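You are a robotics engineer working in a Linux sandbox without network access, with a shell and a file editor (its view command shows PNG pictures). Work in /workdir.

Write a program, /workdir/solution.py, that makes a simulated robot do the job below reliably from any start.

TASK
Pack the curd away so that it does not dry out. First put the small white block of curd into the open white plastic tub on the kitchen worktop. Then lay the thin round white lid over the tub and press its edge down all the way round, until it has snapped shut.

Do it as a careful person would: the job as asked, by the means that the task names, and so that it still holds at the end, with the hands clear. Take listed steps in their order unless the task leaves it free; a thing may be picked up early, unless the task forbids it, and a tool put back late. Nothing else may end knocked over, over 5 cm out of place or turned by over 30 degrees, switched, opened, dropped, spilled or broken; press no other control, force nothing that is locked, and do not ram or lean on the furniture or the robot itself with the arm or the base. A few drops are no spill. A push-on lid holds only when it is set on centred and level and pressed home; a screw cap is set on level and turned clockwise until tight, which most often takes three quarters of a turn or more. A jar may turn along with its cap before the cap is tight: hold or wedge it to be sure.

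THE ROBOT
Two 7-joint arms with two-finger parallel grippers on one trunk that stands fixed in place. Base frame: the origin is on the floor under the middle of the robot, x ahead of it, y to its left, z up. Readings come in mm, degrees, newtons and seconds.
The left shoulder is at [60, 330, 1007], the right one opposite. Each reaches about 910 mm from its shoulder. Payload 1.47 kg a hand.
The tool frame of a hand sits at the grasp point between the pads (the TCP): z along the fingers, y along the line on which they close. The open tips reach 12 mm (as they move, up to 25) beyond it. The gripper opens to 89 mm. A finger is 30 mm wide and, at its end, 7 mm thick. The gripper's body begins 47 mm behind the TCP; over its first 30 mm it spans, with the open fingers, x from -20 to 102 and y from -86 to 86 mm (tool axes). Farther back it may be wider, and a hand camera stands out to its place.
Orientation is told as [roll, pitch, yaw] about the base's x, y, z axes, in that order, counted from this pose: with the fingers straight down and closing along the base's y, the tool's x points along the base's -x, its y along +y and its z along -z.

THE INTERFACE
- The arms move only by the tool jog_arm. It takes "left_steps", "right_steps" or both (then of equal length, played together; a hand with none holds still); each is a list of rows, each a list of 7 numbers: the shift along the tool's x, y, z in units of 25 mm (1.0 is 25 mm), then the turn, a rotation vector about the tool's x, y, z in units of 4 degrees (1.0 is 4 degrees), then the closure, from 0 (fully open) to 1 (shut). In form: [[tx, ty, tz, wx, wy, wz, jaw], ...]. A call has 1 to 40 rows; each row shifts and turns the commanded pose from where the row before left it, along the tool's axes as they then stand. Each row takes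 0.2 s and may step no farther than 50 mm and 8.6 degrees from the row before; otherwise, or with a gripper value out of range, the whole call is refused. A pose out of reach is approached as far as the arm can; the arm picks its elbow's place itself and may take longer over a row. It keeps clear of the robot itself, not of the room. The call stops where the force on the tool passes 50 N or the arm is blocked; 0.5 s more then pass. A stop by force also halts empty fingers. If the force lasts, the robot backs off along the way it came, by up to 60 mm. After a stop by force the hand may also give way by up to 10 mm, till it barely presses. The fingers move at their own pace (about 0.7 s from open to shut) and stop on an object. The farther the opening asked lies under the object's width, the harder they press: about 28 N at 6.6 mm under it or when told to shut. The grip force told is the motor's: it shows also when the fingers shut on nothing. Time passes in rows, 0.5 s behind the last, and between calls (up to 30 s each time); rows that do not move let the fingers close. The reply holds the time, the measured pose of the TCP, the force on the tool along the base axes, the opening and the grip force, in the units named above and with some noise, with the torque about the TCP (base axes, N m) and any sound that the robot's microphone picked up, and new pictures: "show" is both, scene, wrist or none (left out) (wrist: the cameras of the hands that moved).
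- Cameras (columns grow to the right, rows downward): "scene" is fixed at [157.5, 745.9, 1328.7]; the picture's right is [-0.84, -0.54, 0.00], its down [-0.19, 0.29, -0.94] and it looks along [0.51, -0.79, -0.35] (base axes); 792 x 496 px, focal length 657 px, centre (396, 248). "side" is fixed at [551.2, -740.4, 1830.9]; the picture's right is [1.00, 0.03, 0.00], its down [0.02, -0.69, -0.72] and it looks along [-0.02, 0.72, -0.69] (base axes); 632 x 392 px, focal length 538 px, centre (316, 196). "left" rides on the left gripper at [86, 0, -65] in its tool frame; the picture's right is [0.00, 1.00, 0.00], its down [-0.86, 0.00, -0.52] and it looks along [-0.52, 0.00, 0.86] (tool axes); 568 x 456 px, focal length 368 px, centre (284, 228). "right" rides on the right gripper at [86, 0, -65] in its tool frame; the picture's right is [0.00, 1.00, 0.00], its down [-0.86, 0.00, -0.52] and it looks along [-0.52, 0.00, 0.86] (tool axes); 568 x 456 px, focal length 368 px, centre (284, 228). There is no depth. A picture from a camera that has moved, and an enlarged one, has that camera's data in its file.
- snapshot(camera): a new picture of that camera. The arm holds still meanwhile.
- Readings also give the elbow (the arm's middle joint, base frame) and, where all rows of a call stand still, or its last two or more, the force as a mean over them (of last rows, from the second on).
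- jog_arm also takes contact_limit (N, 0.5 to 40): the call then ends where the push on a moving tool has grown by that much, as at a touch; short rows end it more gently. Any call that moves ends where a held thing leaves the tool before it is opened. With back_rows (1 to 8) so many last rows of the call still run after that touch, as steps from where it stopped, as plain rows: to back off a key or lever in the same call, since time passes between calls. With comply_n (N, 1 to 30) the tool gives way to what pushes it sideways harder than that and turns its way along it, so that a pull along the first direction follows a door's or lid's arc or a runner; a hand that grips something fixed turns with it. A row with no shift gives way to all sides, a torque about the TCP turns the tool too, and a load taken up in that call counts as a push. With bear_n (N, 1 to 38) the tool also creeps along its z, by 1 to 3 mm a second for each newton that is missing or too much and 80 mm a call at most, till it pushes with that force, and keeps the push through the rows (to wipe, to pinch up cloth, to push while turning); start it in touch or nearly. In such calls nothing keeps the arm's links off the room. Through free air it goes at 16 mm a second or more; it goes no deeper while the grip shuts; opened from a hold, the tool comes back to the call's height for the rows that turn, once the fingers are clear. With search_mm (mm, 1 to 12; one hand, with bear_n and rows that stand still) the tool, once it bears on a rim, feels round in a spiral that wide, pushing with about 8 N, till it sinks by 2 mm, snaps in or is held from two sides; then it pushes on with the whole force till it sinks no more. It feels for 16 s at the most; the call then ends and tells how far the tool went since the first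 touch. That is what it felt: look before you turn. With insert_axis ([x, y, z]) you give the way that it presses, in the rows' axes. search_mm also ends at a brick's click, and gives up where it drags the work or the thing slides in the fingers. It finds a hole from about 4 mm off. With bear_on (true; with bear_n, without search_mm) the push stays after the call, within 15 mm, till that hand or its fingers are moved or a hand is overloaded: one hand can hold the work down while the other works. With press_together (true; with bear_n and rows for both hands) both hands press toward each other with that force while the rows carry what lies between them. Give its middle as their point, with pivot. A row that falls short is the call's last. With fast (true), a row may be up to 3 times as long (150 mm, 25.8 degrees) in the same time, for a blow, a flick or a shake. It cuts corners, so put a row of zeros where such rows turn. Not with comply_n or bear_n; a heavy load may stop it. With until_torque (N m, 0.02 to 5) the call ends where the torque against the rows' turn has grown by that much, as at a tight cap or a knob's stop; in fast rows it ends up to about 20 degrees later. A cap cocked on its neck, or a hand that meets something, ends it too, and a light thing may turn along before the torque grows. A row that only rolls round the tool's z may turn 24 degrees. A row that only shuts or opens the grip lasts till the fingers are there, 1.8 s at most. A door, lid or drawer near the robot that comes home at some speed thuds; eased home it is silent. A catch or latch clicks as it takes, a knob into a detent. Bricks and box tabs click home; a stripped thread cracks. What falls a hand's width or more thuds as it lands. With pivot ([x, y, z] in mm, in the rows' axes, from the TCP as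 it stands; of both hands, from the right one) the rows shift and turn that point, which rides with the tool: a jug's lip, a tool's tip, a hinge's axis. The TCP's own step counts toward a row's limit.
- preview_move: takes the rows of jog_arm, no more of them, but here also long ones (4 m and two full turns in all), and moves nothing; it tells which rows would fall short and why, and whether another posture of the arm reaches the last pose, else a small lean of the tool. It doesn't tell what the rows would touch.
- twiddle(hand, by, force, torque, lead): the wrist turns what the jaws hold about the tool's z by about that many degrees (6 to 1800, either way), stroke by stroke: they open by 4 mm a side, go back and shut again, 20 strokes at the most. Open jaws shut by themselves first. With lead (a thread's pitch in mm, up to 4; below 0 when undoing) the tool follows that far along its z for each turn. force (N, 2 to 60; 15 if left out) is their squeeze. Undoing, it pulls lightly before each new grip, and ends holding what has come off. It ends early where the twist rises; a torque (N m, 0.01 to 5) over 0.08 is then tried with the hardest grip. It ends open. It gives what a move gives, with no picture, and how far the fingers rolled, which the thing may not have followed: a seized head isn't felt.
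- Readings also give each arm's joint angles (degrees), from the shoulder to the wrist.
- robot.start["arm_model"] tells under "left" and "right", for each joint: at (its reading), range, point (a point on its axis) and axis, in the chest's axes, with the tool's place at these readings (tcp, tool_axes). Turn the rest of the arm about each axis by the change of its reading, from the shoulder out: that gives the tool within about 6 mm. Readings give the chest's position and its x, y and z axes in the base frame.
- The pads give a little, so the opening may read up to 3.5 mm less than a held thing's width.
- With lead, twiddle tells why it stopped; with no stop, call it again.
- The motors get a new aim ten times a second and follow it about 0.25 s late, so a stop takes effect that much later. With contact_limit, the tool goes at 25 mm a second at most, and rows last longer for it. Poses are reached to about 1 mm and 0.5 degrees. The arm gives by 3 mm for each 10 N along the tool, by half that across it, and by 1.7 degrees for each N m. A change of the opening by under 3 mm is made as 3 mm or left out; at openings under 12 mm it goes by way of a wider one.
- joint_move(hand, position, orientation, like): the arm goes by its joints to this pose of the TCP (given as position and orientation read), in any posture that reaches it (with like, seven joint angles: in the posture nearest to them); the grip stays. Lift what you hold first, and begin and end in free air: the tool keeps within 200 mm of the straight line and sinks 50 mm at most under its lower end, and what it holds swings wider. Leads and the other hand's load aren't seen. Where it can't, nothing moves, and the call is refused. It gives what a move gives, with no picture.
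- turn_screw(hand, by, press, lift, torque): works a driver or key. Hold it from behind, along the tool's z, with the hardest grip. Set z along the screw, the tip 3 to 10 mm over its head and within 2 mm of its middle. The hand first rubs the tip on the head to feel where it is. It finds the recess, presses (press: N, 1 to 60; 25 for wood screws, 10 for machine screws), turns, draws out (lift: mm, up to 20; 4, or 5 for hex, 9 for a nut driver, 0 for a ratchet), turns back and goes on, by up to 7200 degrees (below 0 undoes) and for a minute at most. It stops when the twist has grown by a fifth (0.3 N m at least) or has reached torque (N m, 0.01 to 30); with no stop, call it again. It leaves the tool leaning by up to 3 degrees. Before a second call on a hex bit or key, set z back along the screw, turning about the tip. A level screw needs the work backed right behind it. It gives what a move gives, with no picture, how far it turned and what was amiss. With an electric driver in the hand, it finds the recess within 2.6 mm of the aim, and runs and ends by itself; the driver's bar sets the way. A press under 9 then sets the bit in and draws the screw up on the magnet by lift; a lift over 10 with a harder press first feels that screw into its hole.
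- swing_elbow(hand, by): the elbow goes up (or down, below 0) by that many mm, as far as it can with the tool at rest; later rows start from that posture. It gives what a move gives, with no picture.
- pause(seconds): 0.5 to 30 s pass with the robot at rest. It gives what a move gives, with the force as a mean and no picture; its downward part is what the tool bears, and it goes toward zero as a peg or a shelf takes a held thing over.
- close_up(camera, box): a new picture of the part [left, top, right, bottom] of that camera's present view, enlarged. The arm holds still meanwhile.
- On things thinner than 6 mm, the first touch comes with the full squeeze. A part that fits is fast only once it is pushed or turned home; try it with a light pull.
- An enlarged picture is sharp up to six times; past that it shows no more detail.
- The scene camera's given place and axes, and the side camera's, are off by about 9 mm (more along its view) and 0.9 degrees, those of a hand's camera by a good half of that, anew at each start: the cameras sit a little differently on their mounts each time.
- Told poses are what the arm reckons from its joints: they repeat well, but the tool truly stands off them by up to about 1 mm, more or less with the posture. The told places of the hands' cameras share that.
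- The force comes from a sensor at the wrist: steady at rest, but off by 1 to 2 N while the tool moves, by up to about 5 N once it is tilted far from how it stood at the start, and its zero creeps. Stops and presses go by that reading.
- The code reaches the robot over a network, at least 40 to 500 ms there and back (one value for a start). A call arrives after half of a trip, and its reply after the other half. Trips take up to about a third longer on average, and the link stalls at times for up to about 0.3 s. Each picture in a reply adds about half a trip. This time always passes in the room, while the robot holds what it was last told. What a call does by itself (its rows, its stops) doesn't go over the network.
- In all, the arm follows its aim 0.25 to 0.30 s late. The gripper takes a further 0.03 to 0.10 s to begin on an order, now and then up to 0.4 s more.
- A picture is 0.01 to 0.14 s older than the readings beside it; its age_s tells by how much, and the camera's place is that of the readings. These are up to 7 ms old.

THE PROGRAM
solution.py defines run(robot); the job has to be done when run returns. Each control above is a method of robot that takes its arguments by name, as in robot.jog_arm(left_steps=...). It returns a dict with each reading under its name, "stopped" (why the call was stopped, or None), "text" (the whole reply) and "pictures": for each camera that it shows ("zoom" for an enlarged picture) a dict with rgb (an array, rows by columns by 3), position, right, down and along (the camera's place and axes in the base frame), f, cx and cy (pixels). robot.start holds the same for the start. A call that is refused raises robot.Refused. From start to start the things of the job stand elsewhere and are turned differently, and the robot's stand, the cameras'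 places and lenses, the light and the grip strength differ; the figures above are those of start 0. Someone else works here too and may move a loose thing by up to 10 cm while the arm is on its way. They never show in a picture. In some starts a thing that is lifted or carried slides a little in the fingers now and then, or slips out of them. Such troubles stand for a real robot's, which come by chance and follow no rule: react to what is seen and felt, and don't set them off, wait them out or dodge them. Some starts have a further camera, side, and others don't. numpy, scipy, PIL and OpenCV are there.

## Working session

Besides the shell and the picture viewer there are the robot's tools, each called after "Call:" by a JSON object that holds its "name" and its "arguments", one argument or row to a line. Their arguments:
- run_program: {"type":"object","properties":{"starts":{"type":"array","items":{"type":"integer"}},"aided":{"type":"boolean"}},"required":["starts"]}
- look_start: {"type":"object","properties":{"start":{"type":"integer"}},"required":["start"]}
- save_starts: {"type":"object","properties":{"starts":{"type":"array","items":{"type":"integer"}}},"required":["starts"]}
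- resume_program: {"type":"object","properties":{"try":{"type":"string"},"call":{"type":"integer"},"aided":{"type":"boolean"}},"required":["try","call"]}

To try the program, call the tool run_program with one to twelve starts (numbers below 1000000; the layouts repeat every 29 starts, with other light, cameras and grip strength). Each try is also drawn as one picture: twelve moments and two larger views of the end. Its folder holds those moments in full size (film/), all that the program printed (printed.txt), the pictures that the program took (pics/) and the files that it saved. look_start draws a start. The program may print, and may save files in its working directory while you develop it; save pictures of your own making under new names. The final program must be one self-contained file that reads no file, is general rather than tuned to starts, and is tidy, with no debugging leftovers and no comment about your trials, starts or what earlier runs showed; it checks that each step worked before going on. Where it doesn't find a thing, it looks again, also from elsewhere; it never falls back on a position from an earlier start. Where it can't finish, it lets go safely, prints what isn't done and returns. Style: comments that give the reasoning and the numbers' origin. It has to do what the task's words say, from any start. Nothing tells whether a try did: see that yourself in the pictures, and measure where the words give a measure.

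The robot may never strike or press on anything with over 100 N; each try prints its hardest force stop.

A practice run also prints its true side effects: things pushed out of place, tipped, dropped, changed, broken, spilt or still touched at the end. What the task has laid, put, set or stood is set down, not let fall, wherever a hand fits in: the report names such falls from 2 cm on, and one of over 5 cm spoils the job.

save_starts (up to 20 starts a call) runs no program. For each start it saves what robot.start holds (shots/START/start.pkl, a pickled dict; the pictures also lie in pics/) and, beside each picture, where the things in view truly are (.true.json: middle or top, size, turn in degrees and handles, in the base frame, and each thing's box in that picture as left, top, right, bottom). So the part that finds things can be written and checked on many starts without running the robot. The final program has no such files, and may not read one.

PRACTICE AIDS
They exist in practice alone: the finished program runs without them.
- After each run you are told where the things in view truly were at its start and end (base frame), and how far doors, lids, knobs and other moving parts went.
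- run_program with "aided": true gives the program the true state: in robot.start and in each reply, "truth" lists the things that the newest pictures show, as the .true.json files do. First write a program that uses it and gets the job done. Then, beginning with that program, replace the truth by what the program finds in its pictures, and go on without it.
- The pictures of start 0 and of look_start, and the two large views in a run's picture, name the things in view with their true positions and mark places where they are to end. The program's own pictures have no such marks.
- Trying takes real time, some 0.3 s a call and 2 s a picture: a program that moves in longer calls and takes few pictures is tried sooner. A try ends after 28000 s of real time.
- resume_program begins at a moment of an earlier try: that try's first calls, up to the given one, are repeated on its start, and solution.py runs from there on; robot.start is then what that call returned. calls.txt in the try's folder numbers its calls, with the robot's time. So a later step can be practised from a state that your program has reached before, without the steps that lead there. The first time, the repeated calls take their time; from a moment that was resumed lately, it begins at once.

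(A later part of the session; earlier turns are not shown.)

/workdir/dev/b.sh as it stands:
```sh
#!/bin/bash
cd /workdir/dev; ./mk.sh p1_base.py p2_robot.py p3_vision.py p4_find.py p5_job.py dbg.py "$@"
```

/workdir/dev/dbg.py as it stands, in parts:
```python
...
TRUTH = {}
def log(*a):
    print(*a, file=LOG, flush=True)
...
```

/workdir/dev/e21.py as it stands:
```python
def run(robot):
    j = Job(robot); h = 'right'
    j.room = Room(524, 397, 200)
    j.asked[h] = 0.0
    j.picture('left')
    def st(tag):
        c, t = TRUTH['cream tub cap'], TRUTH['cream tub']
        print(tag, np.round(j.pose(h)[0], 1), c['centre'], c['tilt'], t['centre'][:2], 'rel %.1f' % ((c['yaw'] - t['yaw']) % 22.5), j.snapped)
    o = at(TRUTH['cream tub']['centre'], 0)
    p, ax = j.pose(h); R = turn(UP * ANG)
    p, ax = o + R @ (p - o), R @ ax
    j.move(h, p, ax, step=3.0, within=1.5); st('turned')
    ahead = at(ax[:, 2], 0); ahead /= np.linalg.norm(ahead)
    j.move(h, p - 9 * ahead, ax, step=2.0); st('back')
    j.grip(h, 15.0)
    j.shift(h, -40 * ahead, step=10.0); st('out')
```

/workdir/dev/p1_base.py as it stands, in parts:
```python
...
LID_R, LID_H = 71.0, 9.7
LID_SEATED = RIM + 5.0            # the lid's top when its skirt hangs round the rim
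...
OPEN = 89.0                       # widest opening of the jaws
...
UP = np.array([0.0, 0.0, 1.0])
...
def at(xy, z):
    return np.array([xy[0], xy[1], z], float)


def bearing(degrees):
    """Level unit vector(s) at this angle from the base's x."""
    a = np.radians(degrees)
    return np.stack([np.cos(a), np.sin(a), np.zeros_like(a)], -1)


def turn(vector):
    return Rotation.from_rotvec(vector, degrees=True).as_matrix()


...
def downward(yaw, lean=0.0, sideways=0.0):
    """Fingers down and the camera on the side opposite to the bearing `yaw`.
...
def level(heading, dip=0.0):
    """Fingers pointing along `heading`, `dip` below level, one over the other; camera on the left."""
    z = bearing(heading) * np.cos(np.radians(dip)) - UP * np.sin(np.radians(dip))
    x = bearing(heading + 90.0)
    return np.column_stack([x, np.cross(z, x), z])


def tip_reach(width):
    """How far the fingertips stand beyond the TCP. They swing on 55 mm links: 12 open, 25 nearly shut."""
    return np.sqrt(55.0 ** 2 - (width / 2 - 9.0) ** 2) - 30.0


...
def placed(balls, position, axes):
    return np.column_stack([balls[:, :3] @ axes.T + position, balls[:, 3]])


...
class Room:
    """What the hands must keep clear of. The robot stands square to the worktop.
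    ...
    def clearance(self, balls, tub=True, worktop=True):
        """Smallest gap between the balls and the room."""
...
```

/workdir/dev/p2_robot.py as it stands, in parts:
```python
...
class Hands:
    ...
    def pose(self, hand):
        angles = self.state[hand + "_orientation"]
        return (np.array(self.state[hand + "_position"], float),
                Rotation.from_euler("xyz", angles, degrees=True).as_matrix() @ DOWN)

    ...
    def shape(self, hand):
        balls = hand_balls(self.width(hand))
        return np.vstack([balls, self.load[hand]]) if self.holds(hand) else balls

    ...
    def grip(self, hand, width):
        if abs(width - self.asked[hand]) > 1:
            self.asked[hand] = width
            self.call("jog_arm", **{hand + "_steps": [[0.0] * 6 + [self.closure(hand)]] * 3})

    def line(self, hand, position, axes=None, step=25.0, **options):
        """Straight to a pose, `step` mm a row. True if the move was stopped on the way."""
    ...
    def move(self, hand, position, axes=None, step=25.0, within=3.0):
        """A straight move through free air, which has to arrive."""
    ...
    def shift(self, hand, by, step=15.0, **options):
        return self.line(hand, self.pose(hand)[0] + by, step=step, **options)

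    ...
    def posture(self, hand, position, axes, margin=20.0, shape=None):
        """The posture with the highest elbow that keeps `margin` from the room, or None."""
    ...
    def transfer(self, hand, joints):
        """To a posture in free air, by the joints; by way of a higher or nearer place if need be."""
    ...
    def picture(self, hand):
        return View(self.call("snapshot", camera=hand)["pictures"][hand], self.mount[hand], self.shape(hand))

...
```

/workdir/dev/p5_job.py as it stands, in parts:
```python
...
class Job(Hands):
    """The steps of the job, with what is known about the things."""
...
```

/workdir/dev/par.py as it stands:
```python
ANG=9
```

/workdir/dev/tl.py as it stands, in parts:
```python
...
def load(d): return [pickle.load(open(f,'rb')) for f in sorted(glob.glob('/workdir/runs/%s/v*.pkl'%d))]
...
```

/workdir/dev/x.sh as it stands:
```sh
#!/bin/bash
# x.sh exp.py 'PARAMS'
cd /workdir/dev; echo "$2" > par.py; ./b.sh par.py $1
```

Call:
{"name": "resume_program", "arguments": {
  "try": "033_start15",
  "call": 116,
  "aided": true
}}

```text
start 15: the program ran to its end; ended at 219 s after 5 calls; force stops 0; side effects: none; picture: runs/034_start15/film.png
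truly, at the start (base frame, mm): curd block middle [791.0, 89.0, 850.0], turned -37.0 degrees; cream tub middle [633.0, 80.0, 891.0], turned -30.0 degrees
truly, at the end (base frame, mm): curd block middle [610.0, 74.0, 854.0], turned -55.0 degrees; cream tub middle [626.0, 93.0, 891.0], turned -34.0 degrees; cream tub cap middle [626.0, 93.0, 952.0], turned -170.0 degrees; stereo tuning knob middle [777.0, 203.0, 1020.0], turned to 0.0 degrees (shut 0.0, open 270.0); stereo volume knob middle [777.0, 298.0, 1020.0], turned to 0.0 degrees (shut 0.0, open 240.0); far cassette flap middle [781.0, 233.0, 911.0], turned to -0.0 degrees (shut 0.0, open 38.0); middle kitchen drawer middle [707.0, 110.0, 725.0], slid to 0.0 (shut 0.0, open 343.0); near cassette flap middle [781.0, 363.0, 911.0], turned to -0.0 degrees (shut 0.0, open 38.0); stereo middle [919.0, 298.0, 998.0], turned -90.0 degrees
truly, parts that move: far kitchen drawer slides from 0 (shut) to 343 (open) mm: 0 at the start, 0 to 0 on the way, 0 at the end; stereo tuning knob turns from 0 (shut) to 270 (open) degrees: 0 at the start, 0 to 0 on the way, 0 at the end; stereo volume knob turns from 0 (shut) to 240 (open) degrees: 0 at the start, 0 to 0 on the way, 0 at the end; far cassette flap turns from 0 (shut) to 38 (open) degrees: -0 at the start, -0 to -0 on the way, -0 at the end; stereo power knob turns from 0 (shut) to 70 (open) degrees: 0 at the start, 0 to 0 on the way, 0 at the end; near cassette flap turns from 0 (shut) to 38 (open) degrees: -0 at the start, -0 to -0 on the way, -0 at the end; middle kitchen drawer slides from 0 (shut) to 343 (open) mm: 0 at the start, 0 to 0 on the way, 0 at the end
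turned [549.1  94.5 976.6] [636.0, 92.0, 962.0] 10 [630.0, 93.0] rel 21.5 False
back [541.1  95.3 977. ] [628.0, 93.0, 962.0] 10 [627.0, 93.0] rel 21.5 False
out [500.7  95.7 976.5] [626.0, 93.0, 952.0] 0 [626.0, 93.0] rel 21.5 False
```

```bash
cd /workdir/dev && ./x.sh e21.py 'ANG=4'
```

```text
(no output)
```

Call:
{"name": "resume_program", "arguments": {
  "try": "033_start15",
  "call": 116,
  "aided": true
}}

```text
start 15: the program ran to its end; ended at 218 s after 5 calls; force stops 0; side effects: none; picture: runs/035_start15/film.png
truly, at the start (base frame, mm): curd block middle [791.0, 89.0, 850.0], turned -37.0 degrees; cream tub middle [633.0, 80.0, 891.0], turned -30.0 degrees
truly, at the end (base frame, mm): curd block middle [610.0, 74.0, 854.0], turned -55.0 degrees; cream tub middle [626.0, 93.0, 891.0], turned -35.0 degrees; cream tub cap middle [627.0, 93.0, 955.0], turned -174.0 degrees; stereo tuning knob middle [777.0, 203.0, 1020.0], turned to 0.0 degrees (shut 0.0, open 270.0); stereo volume knob middle [777.0, 298.0, 1020.0], turned to 0.0 degrees (shut 0.0, open 240.0); far cassette flap middle [781.0, 233.0, 911.0], turned to -0.0 degrees (shut 0.0, open 38.0); middle kitchen drawer middle [707.0, 110.0, 725.0], slid to 0.0 (shut 0.0, open 343.0); near cassette flap middle [781.0, 363.0, 911.0], turned to -0.0 degrees (shut 0.0, open 38.0); stereo middle [919.0, 298.0, 998.0], turned -90.0 degrees
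truly, parts that move: stereo tuning knob turns from 0 (shut) to 270 (open) degrees: 0 at the start, 0 to 0 on the way, 0 at the end; far cassette flap turns from 0 (shut) to 38 (open) degrees: -0 at the start, -0 to -0 on the way, -0 at the end; stereo volume knob turns from 0 (shut) to 240 (open) degrees: 0 at the start, 0 to 0 on the way, 0 at the end; middle kitchen drawer slides from 0 (shut) to 343 (open) mm: 0 at the start, 0 to 0 on the way, 0 at the end; near cassette flap turns from 0 (shut) to 38 (open) degrees: -0 at the start, -0 to -0 on the way, -0 at the end
turned [549.7 101.5 976.6] [636.0, 91.0, 962.0] 10 [630.0, 92.0] rel 17.5 False
back [541.8 102.8 976.8] [628.0, 93.0, 962.0] 10 [627.0, 93.0] rel 17.5 False
out [500.9 107.4 977. ] [627.0, 93.0, 955.0] 2 [626.0, 93.0] rel 18.5 False
```

```bash
cd /workdir/dev && ./x.sh e21.py 'ANG=-7'
```

```text
(no output)
```

Call:
{"name": "resume_program", "arguments": {
  "try": "033_start15",
  "call": 116,
  "aided": true
}}

```text
start 15: the program ran to its end; ended at 219 s after 5 calls; force stops 0; side effects: none; picture: runs/036_start15/film.png
truly, at the start (base frame, mm): curd block middle [791.0, 89.0, 850.0], turned -37.0 degrees; cream tub middle [633.0, 80.0, 891.0], turned -30.0 degrees
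truly, at the end (base frame, mm): curd block middle [609.0, 74.0, 854.0], turned -56.0 degrees; cream tub middle [626.0, 93.0, 891.0], turned -36.0 degrees; cream tub cap middle [626.0, 93.0, 952.0], turned 173.0 degrees; stereo tuning knob middle [777.0, 203.0, 1020.0], turned to 0.0 degrees (shut 0.0, open 270.0); stereo volume knob middle [777.0, 298.0, 1020.0], turned to 0.0 degrees (shut 0.0, open 240.0); far cassette flap middle [781.0, 233.0, 911.0], turned to -0.0 degrees (shut 0.0, open 38.0); middle kitchen drawer middle [707.0, 110.0, 725.0], slid to 0.0 (shut 0.0, open 343.0); near cassette flap middle [781.0, 363.0, 911.0], turned to -0.0 degrees (shut 0.0, open 38.0); stereo middle [919.0, 298.0, 998.0], turned -90.0 degrees
truly, parts that move: stereo tuning knob turns from 0 (shut) to 270 (open) degrees: 0 at the start, 0 to 0 on the way, 0 at the end; far cassette flap turns from 0 (shut) to 38 (open) degrees: -0 at the start, -0 to -0 on the way, -0 at the end; stereo volume knob turns from 0 (shut) to 240 (open) degrees: 0 at the start, 0 to 0 on the way, 0 at the end; middle kitchen drawer slides from 0 (shut) to 343 (open) mm: 0 at the start, 0 to 0 on the way, 0 at the end; near cassette flap turns from 0 (shut) to 38 (open) degrees: -0 at the start, -0 to -0 on the way, -0 at the end
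turned [552.8 116.6 976.2] [635.0, 91.0, 962.0] 10 [630.0, 92.0] rel 7.5 False
back [545.  119.5 977.5] [627.0, 93.0, 962.0] 10 [626.0, 93.0] rel 6.5 False
out [506.3 131.6 976.8] [626.0, 93.0, 952.0] 0 [626.0, 93.0] rel 6.5 False
```

```bash
cd /workdir/dev && cat > e22.py <<'E'
def run(robot):
    j = Job(robot); h = 'left'
    j.room = Room(524, 397, 200)
    j.picture('left')
    def st(tag):
        c, t = TRUTH['cream tub cap'], TRUTH['cream tub']
        print(tag, np.round(j.pose(h)[0], 1), j.state['left_contact_force'], c['centre'], c['tilt'], t['centre'][:2], t['yaw'], 'rel %.1f' % ((c['yaw'] - t['yaw']) % 22.5), j.snapped)
    j.grip(h, 0.0)
    for b in BEAR:
        j.room.tub = np.array(TRUTH['cream tub']['centre'][:2])
        A = downward(b + 180)
        spot = at(j.room.tub, 946) + (LID_R + 15 + 6) * bearing(b) - tip_reach(0) * A[:, 2]
        j.transfer(h, j.posture(h, spot + 40 * UP, A, 4.0))
        j.move(h, spot, A); st('at %d' % b)
        j.shift(h, -6 * bearing(b), step=1.0); st('6')
        j.shift(h, -3 * bearing(b), step=1.0); st('9')
        j.shift(h, 5 * bearing(b)); j.shift(h, 40 * UP)
        if TRUTH['cream tub cap']['centre'][2] < 954: break
E
./x.sh e22.py 'BEAR=[0,40,-40,0]'
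```

```text
(no output)
```

Call:
{"name": "resume_program", "arguments": {
  "try": "033_start15",
  "call": 123,
  "aided": true
}}

```text
start 15: the program crashed; ended at 226 s after 2 calls; force stops 0; side effects: none; picture: runs/037_start15/film.png
truly, at the start (base frame, mm): curd block middle [791.0, 89.0, 850.0], turned -37.0 degrees; cream tub middle [633.0, 80.0, 891.0], turned -30.0 degrees
truly, at the end (base frame, mm): curd block middle [608.0, 74.0, 854.0], turned -56.0 degrees; cream tub middle [624.0, 92.0, 891.0], turned -35.0 degrees; cream tub cap middle [625.0, 92.0, 956.0], turned -179.0 degrees; stereo tuning knob middle [777.0, 203.0, 1020.0], turned to 0.0 degrees (shut 0.0, open 270.0); stereo volume knob middle [777.0, 298.0, 1020.0], turned to 0.0 degrees (shut 0.0, open 240.0); far cassette flap middle [781.0, 233.0, 911.0], turned to -0.0 degrees (shut 0.0, open 38.0); near cassette flap middle [781.0, 363.0, 911.0], turned to -0.0 degrees (shut 0.0, open 38.0); stereo middle [919.0, 298.0, 998.0], turned -90.0 degrees; middle kitchen drawer middle [707.0, 110.0, 725.0], slid to 0.0 (shut 0.0, open 343.0)
truly, parts that move: stereo tuning knob turns from 0 (shut) to 270 (open) degrees: 0 at the start, 0 to 0 on the way, 0 at the end; far cassette flap turns from 0 (shut) to 38 (open) degrees: -0 at the start, -0 to -0 on the way, -0 at the end; stereo volume knob turns from 0 (shut) to 240 (open) degrees: 0 at the start, 0 to 0 on the way, 0 at the end; middle kitchen drawer slides from 0 (shut) to 343 (open) mm: 0 at the start, 0 to 0 on the way, 0 at the end; near cassette flap turns from 0 (shut) to 38 (open) degrees: -0 at the start, -0 to -0 on the way, -0 at the end
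Traceback (most recent call last):
  File "solution.py", line 1484, in run
    j.transfer(h, j.posture(h, spot + 40 * UP, A, 4.0))
    ~~~~~~~~~~^^^^^^^^^^^^^^^^^^^^^^^^^^^^^^^^^^^^^^^^^
  File "solution.py", line 409, in transfer
    if np.abs(joints - self.joints(hand)).max() < 1:
              ~~~~~~~^~~~~~~~~~~~~~~~~~~
TypeError: unsupported operand type(s) for -: 'NoneType' and 'float'
```

```bash
cd /workdir/dev && sed -i 's/A = downward(b + 180)/A = downward(b)/' e22.py && ./x.sh e22.py 'BEAR=[0,40,-40,0]'
```

```text
(no output)
```

Call:
{"name": "resume_program", "arguments": {
  "try": "033_start15",
  "call": 123,
  "aided": true
}}

```text
start 15: the program crashed; ended at 226 s after 2 calls; force stops 0; side effects: none; picture: runs/038_start15/film.png
truly, at the start (base frame, mm): curd block middle [791.0, 89.0, 850.0], turned -37.0 degrees; cream tub middle [633.0, 80.0, 891.0], turned -30.0 degrees
truly, at the end (base frame, mm): cream tub middle [624.0, 92.0, 891.0], turned -35.0 degrees; cream tub cap middle [625.0, 92.0, 956.0], turned -179.0 degrees; stereo tuning knob middle [777.0, 203.0, 1020.0], turned to 0.0 degrees (shut 0.0, open 270.0); stereo volume knob middle [777.0, 298.0, 1020.0], turned to 0.0 degrees (shut 0.0, open 240.0); far cassette flap middle [781.0, 233.0, 911.0], turned to -0.0 degrees (shut 0.0, open 38.0); near cassette flap middle [781.0, 363.0, 911.0], turned to -0.0 degrees (shut 0.0, open 38.0); stereo middle [919.0, 298.0, 998.0], turned -90.0 degrees; middle kitchen drawer middle [707.0, 110.0, 725.0], slid to 0.0 (shut 0.0, open 343.0)
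truly, parts that move: stereo tuning knob turns from 0 (shut) to 270 (open) degrees: 0 at the start, 0 to 0 on the way, 0 at the end; stereo volume knob turns from 0 (shut) to 240 (open) degrees: 0 at the start, 0 to 0 on the way, 0 at the end; far cassette flap turns from 0 (shut) to 38 (open) degrees: -0 at the start, -0 to -0 on the way, -0 at the end; near cassette flap turns from 0 (shut) to 38 (open) degrees: -0 at the start, -0 to -0 on the way, -0 at the end; middle kitchen drawer slides from 0 (shut) to 343 (open) mm: 0 at the start, 0 to 0 on the way, 0 at the end
Traceback (most recent call last):
  File "solution.py", line 1484, in run
    j.transfer(h, j.posture(h, spot + 40 * UP, A, 4.0))
    ~~~~~~~~~~^^^^^^^^^^^^^^^^^^^^^^^^^^^^^^^^^^^^^^^^^
  File "solution.py", line 409, in transfer
    if np.abs(joints - self.joints(hand)).max() < 1:
              ~~~~~~~^~~~~~~~~~~~~~~~~~~
TypeError: unsupported operand type(s) for -: 'NoneType' and 'float'
```

```bash
cd /workdir/dev && python3 - <<'E'
s=open('e22.py').read()
s=s.replace("""        A = downward(b)
        spot = at(j.room.tub, 946) + (LID_R + 15 + 6) * bearing(b) - tip_reach(0) * A[:, 2]
        j.transfer(h, j.posture(h, spot + 40 * UP, A, 4.0))
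""","""        A = downward(b + 90)
        spot = at(j.room.tub, 946) + (LID_R + 8 + 6) * bearing(b) - tip_reach(0) * A[:, 2]
        q = None
        for A in (downward(b + 90), downward(b - 90), downward(b + 90, 0, -10), downward(b + 90, 0, 10), downward(b, 15)):
            spot = at(j.room.tub, 946) + (LID_R + 8 + 6) * bearing(b) - tip_reach(0) * A[:, 2]
            q = j.posture(h, spot + 40 * UP, A, 1.0); print(np.round(A[:, 2], 2), q, j.room.clearance(placed(j.shape(h), spot, A), tub=False))
            if q is not None: break
        j.transfer(h, q)
""")
open('e22.py','w').write(s)
E
./x.sh e22.py 'BEAR=[0,-40,0]'; cat tl.py
```

```text
import pickle,glob,sys,time
src=''.join(open('/workdir/dev/'+f).read() for f in ('p1_base.py','p2_robot.py','p3_vision.py','p4_find.py','p5_job.py'))
exec(src)
def load(d): return [pickle.load(open(f,'rb')) for f in sorted(glob.glob('/workdir/runs/%s/v*.pkl'%d))]
def vw(v,mount=None): return View(v['picture'],v['mount'] if mount is None else mount,v['shape'])
def rm(v):
    r=Room(v['room'][0],v['room'][1],v['room'][2]+615); r.tub=v['room'][3]; return r
np.set_printoptions(precision=2,suppress=True,linewidth=200)
class Fake:
    Refused=KeyError
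    def __init__(s,n): s.start=pickle.load(open('/workdir/shots/%d/start.pkl'%n,'rb'))
```

Call:
{"name": "resume_program", "arguments": {
  "try": "033_start15",
  "call": 123,
  "aided": true
}}

```text
start 15: the program ran to its end; ended at 254 s after 20 calls; force stops 0; side effects: none; picture: runs/039_start15/film.png
truly, at the start (base frame, mm): curd block middle [791.0, 89.0, 850.0], turned -37.0 degrees; cream tub middle [633.0, 80.0, 891.0], turned -30.0 degrees
truly, at the end (base frame, mm): cream tub middle [600.0, 97.0, 891.0], turned -32.0 degrees; cream tub cap middle [677.0, 101.0, 899.0], turned -139.0 degrees; stereo tuning knob middle [777.0, 203.0, 1020.0], turned to 0.0 degrees (shut 0.0, open 270.0); far cassette flap middle [781.0, 233.0, 911.0], turned to -0.0 degrees (shut 0.0, open 38.0); stereo volume knob middle [777.0, 298.0, 1020.0], turned to 0.0 degrees (shut 0.0, open 240.0); middle kitchen drawer middle [707.0, 110.0, 725.0], slid to 0.0 (shut 0.0, open 343.0); near cassette flap middle [781.0, 363.0, 911.0], turned to -0.0 degrees (shut 0.0, open 38.0); stereo middle [919.0, 298.0, 998.0], turned -90.0 degrees
truly, parts that move: stereo tuning knob turns from 0 (shut) to 270 (open) degrees: 0 at the start, 0 to 0 on the way, 0 at the end; stereo volume knob turns from 0 (shut) to 240 (open) degrees: 0 at the start, 0 to 0 on the way, 0 at the end; far cassette flap turns from 0 (shut) to 38 (open) degrees: -0 at the start, -0 to -0 on the way, -0 at the end; near cassette flap turns from 0 (shut) to 38 (open) degrees: -0 at the start, -0 to -0 on the way, -0 at the end; middle kitchen drawer slides from 0 (shut) to 343 (open) mm: 0 at the start, 0 to 0 on the way, 0 at the end; far kitchen drawer slides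 from 0 (shut) to 343 (open) mm: 0 at the start, 0 to 0 on the way, 0 at the end
[ 0.  0. -1.] None 46.23573167364896
[ 0.  0. -1.] None 28.0
[ 0.17 -0.   -0.98] [ 21.75302881  38.34018037  -0.5478557   58.46744252  -3.42681367
  73.88327801 -67.96656859] 59.8277320862117
at 0 [705.   92.3 969.8] [0.2, 0.3, 0.0] [638.0, 92.0, 987.0] 36 [623.0, 92.0] -35.0 rel 14.5 False
6 [699.5  91.7 970.3] [0.3, 0.8, 0.4] [632.0, 92.0, 985.0] 34 [618.0, 92.0] -35.0 rel 14.5 False
9 [696.1  92.  970.8] [0.6, 0.6, 0.2] [630.0, 91.0, 986.0] 35 [615.0, 92.0] -34.0 rel 13.5 False
[ 0.  0. -1.] None 83.35611679796477
[ 0.  0. -1.] None 37.738913210004704
[ 0.13 -0.11 -0.98] [  23.950426     36.1453244     0.5530895    62.10751488    2.46759891
   72.11684267 -106.19084691] 94.65411492181636
at -40 [676.9  40.6 970.1] [0.6, -0.6, 1.4] [634.0, 80.0, 993.0] 45 [615.0, 92.0] -34.0 rel 1.0 False
6 [672.6  44.3 969.8] [0.5, 0.0, 0.4] [630.0, 83.0, 993.0] 45 [609.0, 96.0] -33.0 rel 0.0 False
9 [669.6  46.  970.1] [-0.3, -0.3, 0.2] [626.0, 86.0, 991.0] 43 [606.0, 97.0] -33.0 rel 21.5 False
[ 0.  0. -1.] [ 2.02531893e+01  5.15555656e+01  1.79221524e-02  3.31600447e+01
 -2.13787852e-02  9.52158744e+01 -6.97391294e+01] 57.33963393696267
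at 0 [690.8  96.8 969.3] [-0.2, -0.1, -0.4] [657.0, 93.0, 964.0] 41 [606.0, 97.0] -33.0 rel 13.5 False
6 [684.5  96.8 969.5] [-0.1, 0.1, -0.2] [680.0, 101.0, 899.0] 76 [602.0, 97.0] -33.0 rel 6.5 False
9 [681.8  97.2 969.4] [0.1, 0.1, 0.2] [677.0, 102.0, 899.0] 76 [600.0, 97.0] -32.0 rel 5.5 False
```

```bash
cd /workdir/runs && grep -l -E "nudge|def push|rake" */solution.py | tr '\n' ' '; echo; grep -h -E "def (push|nudge|rake|seat)[a-z_]*" */solution.py | sort | uniq -c; f=$(grep -l -E "def (push|nudge)" */solution.py | tail -1); echo $f; awk '/def (push|nudge)/,/def press\(/' $f | head -70
```

```text
018_start6/solution.py 019_start6/solution.py 020_start6/solution.py 021_start11/solution.py 021_start19/solution.py 021_start21/solution.py 021_start22/solution.py 021_start4/solution.py 021_start7/solution.py 022_start6/solution.py 023_start6/solution.py 024_start6/solution.py 025_start6/solution.py 026_start6/solution.py 027_start0/solution.py 027_start12/solution.py 027_start6/solution.py 028_start6/solution.py 029_start6/solution.py 030_start0/solution.py 030_start1/solution.py 030_start5/solution.py 030_start9/solution.py 031_start0/solution.py 031_start1/solution.py 031_start5/solution.py 031_start9/solution.py 032_start9/solution.py 
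      5     def push(self, hand, centre, pull):
     22     def push(self, hand, centre, radius, top, pull):
      5     def rake_curd(self):
     23     def rake_curd(self, hand):
     18     def seat_lid(self, lid):
032_start9/solution.py
    def push(self, hand, centre, pull):
        """Push the curd by `pull` with the shut fingers, at the height of `centre`. False if they do not fit."""
        shape, way = hand_balls(0.0), pull / np.linalg.norm(pull)
        for lean, quarter, sideways in itertools.product((0, 12, -12, 24, -24, 36, -36, 48, -48), range(4), (0, 1)):
            yaw = np.degrees(np.arctan2(way[1], way[0])) + 90 * quarter
            axes = downward(yaw, 0, lean) if sideways else downward(yaw, lean)
            # The leading corner of the fingertips goes to that height, and the hand back until it just touches.
            tips = placed(shape[shape[:, 2] > tip_reach(0.0) - 5], 0, axes)
            touch = centre - tips[(tips[:, :3] @ way).argmax(), 2] * UP
            balls = placed(shape, touch - at(centre, 0), axes)
            balls = balls[balls[:, 2] - balls[:, 3] < TOP + CURD_H]
            along, across = balls[:, :3] @ way, balls[:, :3] @ np.cross(UP, way)
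            inside = (balls[:, 3] + CURD_R) ** 2 - across ** 2
            if not (inside > 0).any() or abs(tips[:, :3].mean(0) @ np.cross(UP, way)) > 20:
                continue
            touch = touch - way * (along + np.sqrt(np.abs(inside)))[inside > 0].max()
            behind, end = touch - 8 * way, touch + pull
            if min(self.room.clearance(placed(shape, p, axes), worktop=False) for p in (behind, end)) < 4:
                continue
            above = self.posture(hand, behind + 45 * UP, axes, 4.0, shape)
            if above is None or self.sweep(hand, above, [behind, end, end + 50 * UP], shape, worktop=False) < 4:
                continue
            self.park(OTHER[hand])
            self.grip(hand, 0.0)
            self.transfer(hand, above)
            if not self.line(hand, behind, axes, step=3.0, contact_limit=3.0):
                self.line(hand, end, axes, step=3.0, contact_limit=5.0)
                self.shift(hand, -6 * way)
            self.shift(hand, 50 * UP)
            return True
        return False

    def rake_curd(self):
        """Push the curd into the open: the shut fingers fit where the open ones do not."""
        room, start = self.room, at(self.curd, TOP + CURD_H / 2 + 2)

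        def space(point):
            gap = min(room.clearance(np.array([[*point, CURD_R]]), worktop=False), point[0] - room.edge - 25)
            return gap if self.lid is None else min(gap, distance(point, self.lid) - LID_R - CURD_R)

        def merit(pull):
            far = max(distance(start + pull, self.arms["left"].points[1]) - 650, 0)
            return min(space(start + pull), 70) - 0.3 * far - 0.05 * np.linalg.norm(pull)

        pulls = [length * bearing(a) for a in range(0, 360, 15) for length in (50, 90, 130)]
        for pull in sorted(pulls, key=merit, reverse=True):
            free = min(space(start + part * pull) for part in np.linspace(0, 1, 8)) > min(space(start) - 3, 5)
            if free and merit(pull) > merit(0 * UP) + 5 and any(self.push(hand, start, pull) for hand in SIDE):
                self.curd = (start + pull)[:2]
                return
        raise Failed("the curd lies where neither a grasp nor a push fits")

    def squeeze_curd(self, hand, width):
        """Grip a curd of this width with about 4 N: it weighs 1.3 N and dents from 7 N on.

        Small steps in touch make the force leap, so each try is one move from clear of it.
        """
        asked = width - 4.5 * CURD_GIVE
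        while asked > 26:
            self.grip(hand, asked + 17)
            self.grip(hand, asked)
            force = np.mean([self.call("pause", seconds=0.5)[hand + "_finger_force"] for _ in range(3)])
            log('squeeze', width, asked, force)
            if force > 3.0:
                return
            asked -= CURD_GIVE * min(4.2 - force, 3.0)
        raise Failed("the fingers closed on nothing")

    def take_curd(self):
        """Take the curd with the left hand, or with the right where only that one fits. Gives the hand."""
```

```bash
cd /workdir/runs && for r in 018_start6 024_start6 026_start6; do echo "=== $r"; awk '/def lay_lid/,/def press\(/' $r/solution.py | grep -v "log(" | head -64; done | cut -c1-170 | awk '/def plan_laying/{skip=1} /===|def (seat|nudge|touch|centre)/{skip=0} !skip'; ls
```

```text
=== 018_start6
    def lay_lid(self):
        """Hook the lid's far edge over the rim, let go and draw the fingers out."""
        hand, arm = "right", self.arms["right"]
        self.locate_tub("left")
        position, axes = self.pose(hand)
        held = np.array([0, 0, LID_R - BITE + tip_reach(LID_H)])    # the lid's middle in the tool frame
        heading = self.plan_laying(held)
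        axes = level(heading)
        over = at(self.room.tub, CARRY + LID_H / 2)
        self.move(hand, over - axes @ held, axes, step=15.0)
        self.check_lid_held()
        position, axes = self.pose(hand)
        ring = find_ring(self.picture("left"), LID_R, position[2] + LID_H / 2, self.room.tub, 40)
        if ring.share < 0.5:
            raise Failed("the lid is not to be seen in the fingers")
        held = axes.T @ (at(ring.centre, position[2]) - position)
        print('held', held, ring.share, ring.scale)
        axes = level(heading, DIP)
        tips = axes[:, 2] * tip_reach(LID_H)
        # The lower finger, 7 mm thick, has to stay above the rim when it has opened.
        laid = at(self.room.tub + OVERSHOOT * bearing(heading)[:2] - (axes @ held)[:2], RIM + 17 - tips[2])
        self.move(hand, laid + 15 * UP, axes, step=6.0, within=1.5)
        self.move(hand, laid, axes, step=3.0, within=1.5)
        self.grip(hand, 16.0)
        self.shift(hand, -30 * bearing(heading), step=2.0)
        self.shift(hand, -40 * bearing(heading) + 30 * UP)

=== 024_start6
    def lay_lid(self):
        """Hook the lid's far edge over the rim, let go and draw the fingers out."""
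        hand = "right"
        held = np.array([0, 0, LID_R - BITE + tip_reach(LID_H)])    # the lid's middle in the tool frame
        heading = self.plan_laying(held)
        axes, ahead = level(heading), bearing(heading)
        self.move(hand, at(self.room.tub, CARRY + LID_H / 2) - axes @ held, axes, step=15.0)
        self.move(hand, at(self.room.tub, RIM + 22) - axes @ held, axes, step=8.0)
        held = self.watch_lid()
        axes = level(heading, DIP)
        # The lower finger, 7 mm thick, has to stay above the rim when it has opened.
        height = RIM + 17 - axes[2, 2] * tip_reach(LID_H)
        laid = at(self.room.tub + (OVERSHOOT * ahead - axes @ held)[:2], height)
        self.move(hand, laid + 10 * UP, axes, step=6.0, within=1.5)
        self.move(hand, laid, axes, step=3.0, within=1.5)
        self.watch_lid()
        self.grip(hand, 16.0)
        self.picture("left")
        self.load[hand] = np.zeros((0, 4))
        self.shift(hand, -30 * ahead, step=2.0)
        self.picture("left")
        self.shift(hand, -40 * ahead + 30 * UP)

=== 026_start6
    def lay_lid(self):
        """Hook the lid's far edge over the rim, let go and draw the fingers out."""
        hand = "right"
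        held = np.array([0, 0, LID_R - BITE + tip_reach(LID_H)])    # the lid's middle in the tool frame
        heading = self.plan_laying(held)
        axes, ahead = level(heading), bearing(heading)
        self.move(hand, at(self.room.tub, CARRY + LID_H / 2) - axes @ held, axes, step=15.0)
        self.move(hand, at(self.room.tub, RIM + 22) - axes @ held, axes, step=8.0)
        held = self.watch_lid()
        axes = level(heading, DIP)
        # The lower finger, 7 mm thick, has to stay above the rim when it has opened.
        height = RIM + 17 - axes[2, 2] * tip_reach(LID_H)
        laid = at(self.room.tub + (OVERSHOOT * ahead - axes @ held)[:2], height)
        self.move(hand, laid + 10 * UP, axes, step=6.0, within=1.5)
        self.move(hand, laid, axes, step=3.0, within=1.5)
        self.watch_lid()
        self.grip(hand, 16.0)
        self.picture("left")
        self.load[hand] = np.zeros((0, 4))
        self.shift(hand, -30 * ahead, step=2.0)
        self.picture("left")
        self.shift(hand, -40 * ahead + 30 * UP)

003_start6
004_start6
005_start6
006_start6
007_start6
008_start6
009_start6
010_start6
011_start6
012_start10
012_start5
013_start10
013_start5
014_start20
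014_start5
015_start5
016_start5
017_start6
018_start6
019_start6
020_start6
021_start11
021_start19
021_start21
021_start22
021_start4
021_start7
022_start6
023_start6
024_start6
025_start6
026_start6
027_start0
027_start12
027_start6
028_start6
029_start6
030_start0
030_start1
030_start5
030_start9
031_start0
031_start1
031_start5
031_start9
032_start9
033_start15
033_start18
033_start28
034_start15
035_start15
036_start15
037_start15
038_start15
039_start15
```

```bash
cd /workdir/dev && cat > e23.py <<'E'
def run(robot):
    j = Job(robot); h = 'right'
    j.room = Room(524, 397, 200)
    j.asked[h] = 0.0
    j.picture('left')
    def st(tag):
        c, t = TRUTH['cream tub cap'], TRUTH['cream tub']
        print(tag, np.round(j.pose(h)[0], 1), j.state['right_contact_force'], c['centre'], c['tilt'], t['centre'][:2], 'rel %.1f' % ((c['yaw'] - t['yaw']) % 22.5), j.snapped)
    o = at(TRUTH['cream tub']['centre'], 0)
    p, ax = j.pose(h); R = turn(UP * ANG)
    p, ax = o + R @ (p - o), R @ ax
    ahead = at(ax[:, 2], 0); ahead /= np.linalg.norm(ahead); hd = np.degrees(np.arctan2(ahead[1], ahead[0]))
    j.move(h, p + 10 * UP, ax, step=3.0, within=1.5)
    j.move(h, p + 10 * UP - 9 * ahead, ax, step=3.0, within=1.5)
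    j.move(h, p - 9 * ahead + 3 * UP, ax, step=2.0); st('back')
    j.grip(h, 15.0); st('open')
    j.shift(h, -40 * ahead, step=10.0); st('out')
    j.grip(h, 0.0)
    A = level(hd)
    spot = at(o, 952) - (LID_R + tip_reach(0)) * ahead
    j.move(h, spot - 20 * ahead, A); st('behind')
    for d in (-6, -3, 0, 2, 4, 6):
        j.move(h, spot + d * ahead, A, step=1.5); st(d)
    j.shift(h, -20 * ahead); st('end')
E
./x.sh e23.py 'ANG=0'
```

```text
(no output)
```

Call:
{"name": "resume_program", "arguments": {
  "try": "033_start15",
  "call": 116,
  "aided": true
}}

```text
start 15: the program ran to its end; ended at 234 s after 15 calls; force stops 0; side effects: none; picture: runs/040_start15/film.png
truly, at the start (base frame, mm): curd block middle [791.0, 89.0, 850.0], turned -37.0 degrees; cream tub middle [633.0, 80.0, 891.0], turned -30.0 degrees
truly, at the end (base frame, mm): curd block middle [620.0, 72.0, 854.0], turned -55.0 degrees; cheese tub top [636.0, 90.0, 834.0], turned -35.0 degrees; cream tub middle [636.0, 90.0, 891.0], turned -35.0 degrees; cream tub cap middle [635.0, 90.0, 957.0], turned -179.0 degrees; stereo tuning knob middle [777.0, 203.0, 1020.0], turned to 0.0 degrees (shut 0.0, open 270.0); stereo volume knob middle [777.0, 298.0, 1020.0], turned to 0.0 degrees (shut 0.0, open 240.0); far cassette flap middle [781.0, 233.0, 911.0], turned to -0.0 degrees (shut 0.0, open 38.0); middle kitchen drawer middle [707.0, 110.0, 725.0], slid to 0.0 (shut 0.0, open 343.0); near cassette flap middle [781.0, 363.0, 911.0], turned to -0.0 degrees (shut 0.0, open 38.0); stereo middle [919.0, 298.0, 998.0], turned -90.0 degrees
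truly, parts that move: stereo tuning knob turns from 0 (shut) to 270 (open) degrees: 0 at the start, 0 to 0 on the way, 0 at the end; far cassette flap turns from 0 (shut) to 38 (open) degrees: -0 at the start, -0 to -0 on the way, -0 at the end; stereo volume knob turns from 0 (shut) to 240 (open) degrees: 0 at the start, 0 to 0 on the way, 0 at the end; middle kitchen drawer slides from 0 (shut) to 343 (open) mm: 0 at the start, 0 to 0 on the way, 0 at the end; near cassette flap turns from 0 (shut) to 38 (open) degrees: -0 at the start, -0 to -0 on the way, -0 at the end
back [542.5 109.3 979.7] [-0.6, 1.2, 1.7] [628.0, 93.0, 967.0] 9 [631.0, 92.0] rel 13.5 False
open [542.3 109.2 979.5] [-0.6, 1.7, 0.5] [628.0, 93.0, 966.0] 7 [631.0, 92.0] rel 13.5 False
out [503.1 115.9 979.4] [-0.3, 1.8, 0.2] [616.0, 95.0, 956.0] 5 [631.0, 92.0] rel 13.5 False
behind [516.  112.4 951.6] [-0.5, 2.2, 0.5] [616.0, 95.0, 956.0] 5 [631.0, 92.0] rel 13.5 False
-6 [531.3 109.8 951.4] [-0.7, 1.7, 0.5] [624.0, 93.0, 956.0] 5 [631.0, 92.0] rel 13.5 False
-3 [533.4 109.2 952.6] [-0.4, 1.9, 0.7] [626.0, 93.0, 956.0] 5 [631.0, 92.0] rel 13.5 False
0 [535.8 108.6 951.5] [-0.8, 2.1, 0.3] [629.0, 92.0, 956.0] 4 [631.0, 92.0] rel 13.5 False
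2 [538.2 108.4 953. ] [-1.1, 2.1, 0.6] [631.0, 92.0, 956.0] 4 [631.0, 92.0] rel 13.5 False
4 [539.7 108.4 951.6] [-1.2, 2.4, 1.1] [633.0, 92.0, 956.0] 5 [633.0, 91.0] rel 13.5 False
6 [542.8 107.1 951.9] [-1.1, 2.6, 0.9] [635.0, 90.0, 957.0] 5 [636.0, 90.0] rel 13.5 False
end [523.  110.8 952.2] [-0.2, 2.0, 0.3] [635.0, 90.0, 957.0] 5 [636.0, 90.0] rel 13.5 False
```

```bash
cd /workdir/dev && cat > e24.py <<'E'
def run(robot):
    j = Job(robot); h = 'left'
    j.room = Room(524, 397, 200)
    j.picture('left')
    def st(tag):
        c, t = TRUTH['cream tub cap'], TRUTH['cream tub']
        print(tag, np.round(j.pose(h)[0], 1), j.state['left_contact_force'], c['centre'], c['tilt'], c['yaw'], t['centre'][:2], t['yaw'], 'rel %.1f' % ((c['yaw'] - t['yaw']) % 22.5), j.snapped)
    o = at(TRUTH['cream tub']['centre'], 0); j.room.tub = o[:2]
    low = 6.0
    A = turn(TILT * bearing(low + 90)) @ downward(low + 90)
    touch = at(o, LID_SEATED + 3) + OFF * bearing(low) - A[:, 2] * tip_reach(OPEN)
    j.transfer(h, j.posture(h, touch + 30 * UP, A, 4.0))
    j.move(h, touch + 10 * UP, A); st('0')
    j.line(h, touch - 8 * UP, A, step=1.0, contact_limit=1.5); st('touch')
    for a in ANGS:
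        p, ax = j.pose(h); R = turn(UP * a)
        j.line(h, o + R @ (p - o) - PULL * bearing(low), R @ ax, step=0.4, bear_n=BEAR); st(a)
    if FORCE:
        j.shift(h, -20 * UP, step=1.0, contact_limit=FORCE); st('press')
    j.shift(h, 40 * UP); st('up')
E
./x.sh e24.py 'TILT=2.5; OFF=0; PULL=0.5; BEAR=1.0; ANGS=[5,5,5,5,-5,-5,-5,-5]; FORCE=0'
```

```text
(no output)
```

Call:
{"name": "resume_program", "arguments": {
  "try": "033_start15",
  "call": 123,
  "aided": true
}}

```text
start 15: the program ran to its end; ended at 242 s after 13 calls; force stops 0; side effects: none; picture: runs/041_start15/film.png
truly, at the start (base frame, mm): curd block middle [791.0, 89.0, 850.0], turned -37.0 degrees; cream tub middle [633.0, 80.0, 891.0], turned -30.0 degrees
truly, at the end (base frame, mm): cream tub middle [624.0, 91.0, 891.0], turned -38.0 degrees; cream tub cap middle [624.0, 90.0, 952.0], turned 179.0 degrees; stereo tuning knob middle [777.0, 203.0, 1020.0], turned to 0.0 degrees (shut 0.0, open 270.0); far cassette flap middle [781.0, 233.0, 911.0], turned to -0.0 degrees (shut 0.0, open 38.0); stereo volume knob middle [777.0, 298.0, 1020.0], turned to 0.0 degrees (shut 0.0, open 240.0); middle kitchen drawer middle [707.0, 110.0, 725.0], slid to 0.0 (shut 0.0, open 343.0); near cassette flap middle [781.0, 363.0, 911.0], turned to -0.0 degrees (shut 0.0, open 38.0); stereo middle [919.0, 298.0, 998.0], turned -90.0 degrees
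truly, parts that move: stereo tuning knob turns from 0 (shut) to 270 (open) degrees: 0 at the start, 0 to 0 on the way, 0 at the end; stereo volume knob turns from 0 (shut) to 240 (open) degrees: 0 at the start, 0 to 0 on the way, 0 at the end; far cassette flap turns from 0 (shut) to 38 (open) degrees: -0 at the start, -0 to -0 on the way, -0 at the end; near cassette flap turns from 0 (shut) to 38 (open) degrees: -0 at the start, -0 to -0 on the way, -0 at the end; middle kitchen drawer slides from 0 (shut) to 343 (open) mm: 0 at the start, 0 to 0 on the way, 0 at the end
0 [623.6  92.9 982.3] [-0.1, 0.3, -0.3] [625.0, 92.0, 956.0] 4 -179.0 [624.0, 92.0] -35.0 rel 13.5 False
touch [624.8  91.8 973.4] [-0.2, 0.6, 0.3] [625.0, 92.0, 956.0] 3 -179.0 [624.0, 92.0] -35.0 rel 13.5 False
5 [623.8  91.  972.3] [-0.3, 0.2, 0.2] [625.0, 92.0, 955.0] 3 -176.0 [624.0, 92.0] -35.0 rel 16.5 False
5 [624.1  91.  971.2] [-0.3, 0.3, 0.8] [624.0, 92.0, 952.0] 0 -174.0 [624.0, 92.0] -35.0 rel 18.5 False
5 [623.3  91.6 971.5] [-0.6, 0.1, 0.8] [623.0, 92.0, 952.0] 0 -169.0 [624.0, 92.0] -35.0 rel 1.0 False
5 [622.8  91.3 971.2] [0.1, -0.1, 0.9] [623.0, 93.0, 952.0] 0 -165.0 [623.0, 93.0] -35.0 rel 5.0 False
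-5 [622.8  91.5 971.3] [0.5, 0.6, 1.1] [623.0, 92.0, 952.0] 0 -169.0 [624.0, 93.0] -35.0 rel 1.0 False
-5 [622.6  91.2 971.3] [-0.1, 0.3, 0.1] [623.0, 92.0, 952.0] 0 -174.0 [624.0, 93.0] -35.0 rel 18.5 False
-5 [621.   91.3 971.1] [-0.5, 0.3, 1.7] [623.0, 92.0, 952.0] 0 -178.0 [623.0, 92.0] -36.0 rel 15.5 False
-5 [620.9  91.1 971.4] [-0.1, 0.5, 1.2] [624.0, 90.0, 952.0] 0 179.0 [624.0, 91.0] -38.0 rel 14.5 False
up [ 620.4   91.2 1010.5] [-0.1, 0.0, -0.1] [624.0, 90.0, 952.0] 0 179.0 [624.0, 91.0] -38.0 rel 14.5 False
```

```bash
cd /workdir/dev
python3 - <<'E'
import pickle,numpy as np
L=pickle.load(open('L.pkl','rb'))
print(type(L))
for k,v in (L.items() if isinstance(L,dict) else enumerate(L)): print(k,v)
E
cat t22.py | head -30
```

```text
<class 'dict'>
0 {'curd': [677.0, 315.0], 'yaw': -87.0, 'tub': [632.0, 72.0], 'lid': None, 'crate': None, 'knob': None, 'stereo': None, 'jar': None}
1 {'curd': [745.0, 194.0], 'yaw': 2.0, 'tub': [642.0, -3.0], 'lid': None, 'crate': [635.0, 597.0], 'knob': None, 'stereo': None, 'jar': [610.0, 507.0]}
2 {'curd': [569.0, 349.0], 'yaw': -48.0, 'tub': [638.0, 61.0], 'lid': None, 'crate': None, 'knob': None, 'stereo': None, 'jar': None}
3 {'curd': [619.0, 267.0], 'yaw': 180.0, 'tub': [648.0, 125.0], 'lid': None, 'crate': None, 'knob': None, 'stereo': None, 'jar': None}
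4 {'curd': [648.0, 327.0], 'yaw': 108.0, 'tub': [605.0, 157.0], 'lid': None, 'crate': None, 'knob': None, 'stereo': None, 'jar': [610.0, 648.0]}
5 {'curd': [820.0, 85.0], 'yaw': -23.0, 'tub': [575.0, 26.0], 'lid': None, 'crate': None, 'knob': None, 'stereo': None, 'jar': None}
6 {'curd': [701.0, 295.0], 'yaw': 91.0, 'tub': [686.0, 129.0], 'lid': [630.0, -100.0], 'crate': None, 'knob': [778.0, 373.0], 'stereo': None, 'jar': None}
7 {'curd': [662.0, 349.0], 'yaw': -4.0, 'tub': [612.0, 57.0], 'lid': None, 'crate': None, 'knob': None, 'stereo': None, 'jar': None}
8 {'curd': [677.0, 315.0], 'yaw': 38.0, 'tub': [661.0, 103.0], 'lid': None, 'crate': None, 'knob': None, 'stereo': None, 'jar': [610.0, 521.0]}
9 {'curd': [791.0, 43.0], 'yaw': -168.0, 'tub': [603.0, 77.0], 'lid': None, 'crate': None, 'knob': None, 'stereo': None, 'jar': None}
10 {'curd': [734.0, 174.0], 'yaw': -174.0, 'tub': [747.0, -57.0], 'lid': [680.0, -300.0], 'crate': [685.0, 481.0], 'knob': None, 'stereo': None, 'jar': None}
11 {'curd': [654.0, 239.0], 'yaw': 59.0, 'tub': [602.0, 22.0], 'lid': [630.0, -200.0], 'crate': None, 'knob': [777.0, 241.0], 'stereo': None, 'jar': [610.0, 461.0]}
12 {'curd': [585.0, 365.0], 'yaw': 127.0, 'tub': [670.0, 122.0], 'lid': [630.0, -100.0], 'crate': None, 'knob': None, 'stereo': None, 'jar': None}
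13 {'curd': [557.0, 356.0], 'yaw': 105.0, 'tub': [656.0, 111.0], 'lid': None, 'crate': None, 'knob': None, 'stereo': None, 'jar': None}
14 {'curd': [628.0, 113.0], 'yaw': -68.0, 'tub': [626.0, -28.0], 'lid': None, 'crate': None, 'knob': [777.0, 169.0], 'stereo': None, 'jar': None}
15 {'curd': [791.0, 89.0], 'yaw': -37.0, 'tub': [633.0, 80.0], 'lid': None, 'crate': None, 'knob': None, 'stereo': None, 'jar': None}
16 {'curd': [712.0, 261.0], 'yaw': 171.0, 'tub': [701.0, 24.0], 'lid': None, 'crate': None, 'knob': None, 'stereo': None, 'jar': None}
17 {'curd': [719.0, 370.0], 'yaw': -168.0, 'tub': [676.0, 33.0], 'lid': [630.0, -150.0], 'crate': None, 'knob': None, 'stereo': None, 'jar': None}
18 {'curd': [740.0, 283.0], 'yaw': -176.0, 'tub': [611.0, 156.0], 'lid': None, 'crate': None, 'knob': None, 'stereo': None, 'jar': None}
19 {'curd': [682.0, 324.0], 'yaw': 53.0, 'tub': [669.0, 157.0], 'lid': None, 'crate': None, 'knob': None, 'stereo': None, 'jar': None}
20 {'curd': [707.0, 321.0], 'yaw': 149.0, 'tub': [821.0, 145.0], 'lid': None, 'crate': None, 'knob': None, 'stereo': None, 'jar': None}
21 {'curd': [638.0, 276.0], 'yaw': -101.0, 'tub': [640.0, 50.0], 'lid': None, 'crate': None, 'knob': None, 'stereo': None, 'jar': None}
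22 {'curd': [604.0, 265.0], 'yaw': -160.0, 'tub': [677.0, 33.0], 'lid': [630.0, -250.0], 'crate': None, 'knob': None, 'stereo': None, 'jar': None}
23 {'curd': [554.0, 315.0], 'yaw': 37.0, 'tub': [650.0, 158.0], 'lid': None, 'crate': None, 'knob': None, 'stereo': None, 'jar': None}
24 {'curd': [695.0, 307.0], 'yaw': 100.0, 'tub': [712.0, 11.0], 'lid': [630.0, -150.0], 'crate': None, 'knob': None, 'stereo': None, 'jar': None}
25 {'curd': [749.0, 269.0], 'yaw': -62.0, 'tub': [728.0, 44.0], 'lid': None, 'crate': None, 'knob': None, 'stereo': None, 'jar': None}
26 {'curd': [628.0, 374.0], 'yaw': 35.0, 'tub': [641.0, 146.0], 'lid': [630.0, -150.0], 'crate': None, 'knob': None, 'stereo': None, 'jar': None}
27 {'curd': [699.0, 347.0], 'yaw': -103.0, 'tub': [670.0, 139.0], 'lid': None, 'crate': None, 'knob': None, 'stereo': None, 'jar': None}
28 {'curd': [742.0, 340.0], 'yaw': -165.0, 'tub': [664.0, 207.0], 'lid': None, 'crate': None, 'knob': None, 'stereo': None, 'jar': None}
from tl import *
import tl
tl.log=lambda *a: None
rng=np.random.default_rng(1); j=Job(Fake(5)); n=0;T=[]; bad=0; right=0
class Pushed(Exception): pass
def park(h): raise Pushed()
j.park=park
sl=j.slide_tub
def slide(by): j.by=by; sl(by)
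j.slide_tub=slide
while n<80:
    e=rng.choice([525,575]); seam=rng.choice([0,100,150,200]); crate=seam+rng.uniform(170,295)
    j.room=Room(e,crate,seam); j.room.tub=np.array([e+rng.uniform(55,200),seam+rng.uniform(-130,30)])
    j.curd=np.array([e+rng.uniform(25,310),rng.uniform(-150,crate)]); j.lid=None
    c=j.room.clearance(np.array([[*j.curd,850,33]]),worktop=False)
    if not -7<c<12: continue
    n+=1; t=time.time(); yaw=rng.uniform(0,90); j.lid=np.array([e+105,seam-300.])
    if j.choose_grasp(yaw) is None:
            try: j.make_way(yaw)
            except Pushed: r='slide %s'%j.by
            except Failed as ex: r='NONE %s'%ex
            print(r,'e+%.0f y %.0f'%(j.curd[0]-e,j.curd[1]),e,'stereo%+.0f rack%+.0f'%(j.curd[1]-j.room.stereo,j.curd[1]-seam+113),j.room.tub-j.curd,round(time.time()-t,1))
```

```bash
cd /workdir/dev && cat > t25.py <<'E'
import re,glob,numpy as np
from scipy.spatial.transform import Rotation
DOWN=np.diag([-1,1,-1.])
for d in sorted(glob.glob('/workdir/runs/0[23]*')):
    try: L=open(d+'/log.txt').read().split('\n')
    except: continue
    out={}
    for l in L:
        m=re.match(r'\d+ (\S*transfer) ([lr]) t(\d+) p (\S+) o (\S+) F (\S+) w (\S+) ff (\S+)',l)
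        if not m or float(m[8])>1: continue
        o=np.array(m[5].split(','),float);F=np.array(m[6].split(','),float)
        A=Rotation.from_euler('xyz',o,degrees=True).as_matrix()@DOWN
        tilt=np.degrees(np.arccos(-A[2,2]))
        k=(m[2],'0' if tilt<14 else '30' if tilt<48 else None)
        if k[1]: out.setdefault(k,[]).append(-F@A[:,2])
    if sum(map(len,out.values()))>12: print(d[-11:],' | '.join('%s%s n%d %.2f+-%.2f'%(*k,len(v),np.mean(v),np.std(v)) for k,v in sorted(out.items())))
E
python3 t25.py
```

```text
/020_start6 l0 n5 0.60+-0.43 | l30 n69 2.56+-0.49 | r0 n1 -0.27+-0.00 | r30 n19 -0.21+-0.19
/027_start0 l0 n28 -0.51+-0.32 | l30 n22 -0.37+-0.56 | r0 n1 0.61+-0.00 | r30 n10 0.45+-0.19
027_start12 l0 n10 0.28+-0.44 | l30 n14 0.87+-0.20 | r0 n1 0.11+-0.00 | r30 n10 -0.85+-0.81
/027_start6 l0 n23 0.54+-0.63 | l30 n17 3.16+-0.52 | r0 n1 -0.58+-0.00 | r30 n10 -0.21+-0.26
/030_start0 l0 n21 -0.42+-0.20 | l30 n30 -0.45+-0.43 | r0 n1 0.13+-0.00 | r30 n10 0.38+-0.21
/030_start1 l30 n24 0.02+-0.43 | r30 n5 -0.36+-0.17
/030_start5 l30 n43 -0.05+-0.19 | r30 n5 -0.36+-0.17
/030_start9 l30 n25 -0.23+-0.28 | r30 n5 -0.14+-0.33
/031_start0 l0 n3 -0.33+-0.13 | l30 n27 -0.31+-0.51 | r30 n5 0.28+-0.25
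/031_start1 l0 n1 0.07+-0.00 | l30 n32 -0.05+-0.38 | r30 n5 -0.29+-0.23
/031_start5 l0 n8 -0.61+-0.14 | l30 n24 -0.09+-0.26 | r0 n2 -0.07+-0.06 | r30 n11 -0.40+-0.23
/031_start9 l0 n33 -0.40+-0.21 | l30 n27 -0.29+-0.33 | r0 n2 -0.21+-0.12 | r30 n15 -0.24+-0.25
033_start15 l0 n59 -0.49+-0.34 | l30 n71 -0.32+-0.30 | r0 n2 0.46+-0.05 | r30 n11 0.27+-0.52
033_start18 l0 n12 0.22+-0.24 | l30 n19 0.04+-0.21 | r0 n2 -0.13+-0.01 | r30 n11 -0.14+-0.26
033_start28 l0 n9 0.15+-0.12 | l30 n17 0.10+-0.11 | r0 n2 0.07+-0.17 | r30 n11 0.43+-0.19
```

```bash
cd /workdir/dev && ./x.sh e24.py 'TILT=2.5; OFF=0; PULL=0.5; BEAR=2.5; ANGS=[7,7,7,7,-7,-7,-7,-7]; FORCE=26'
```

```text
(no output)
```

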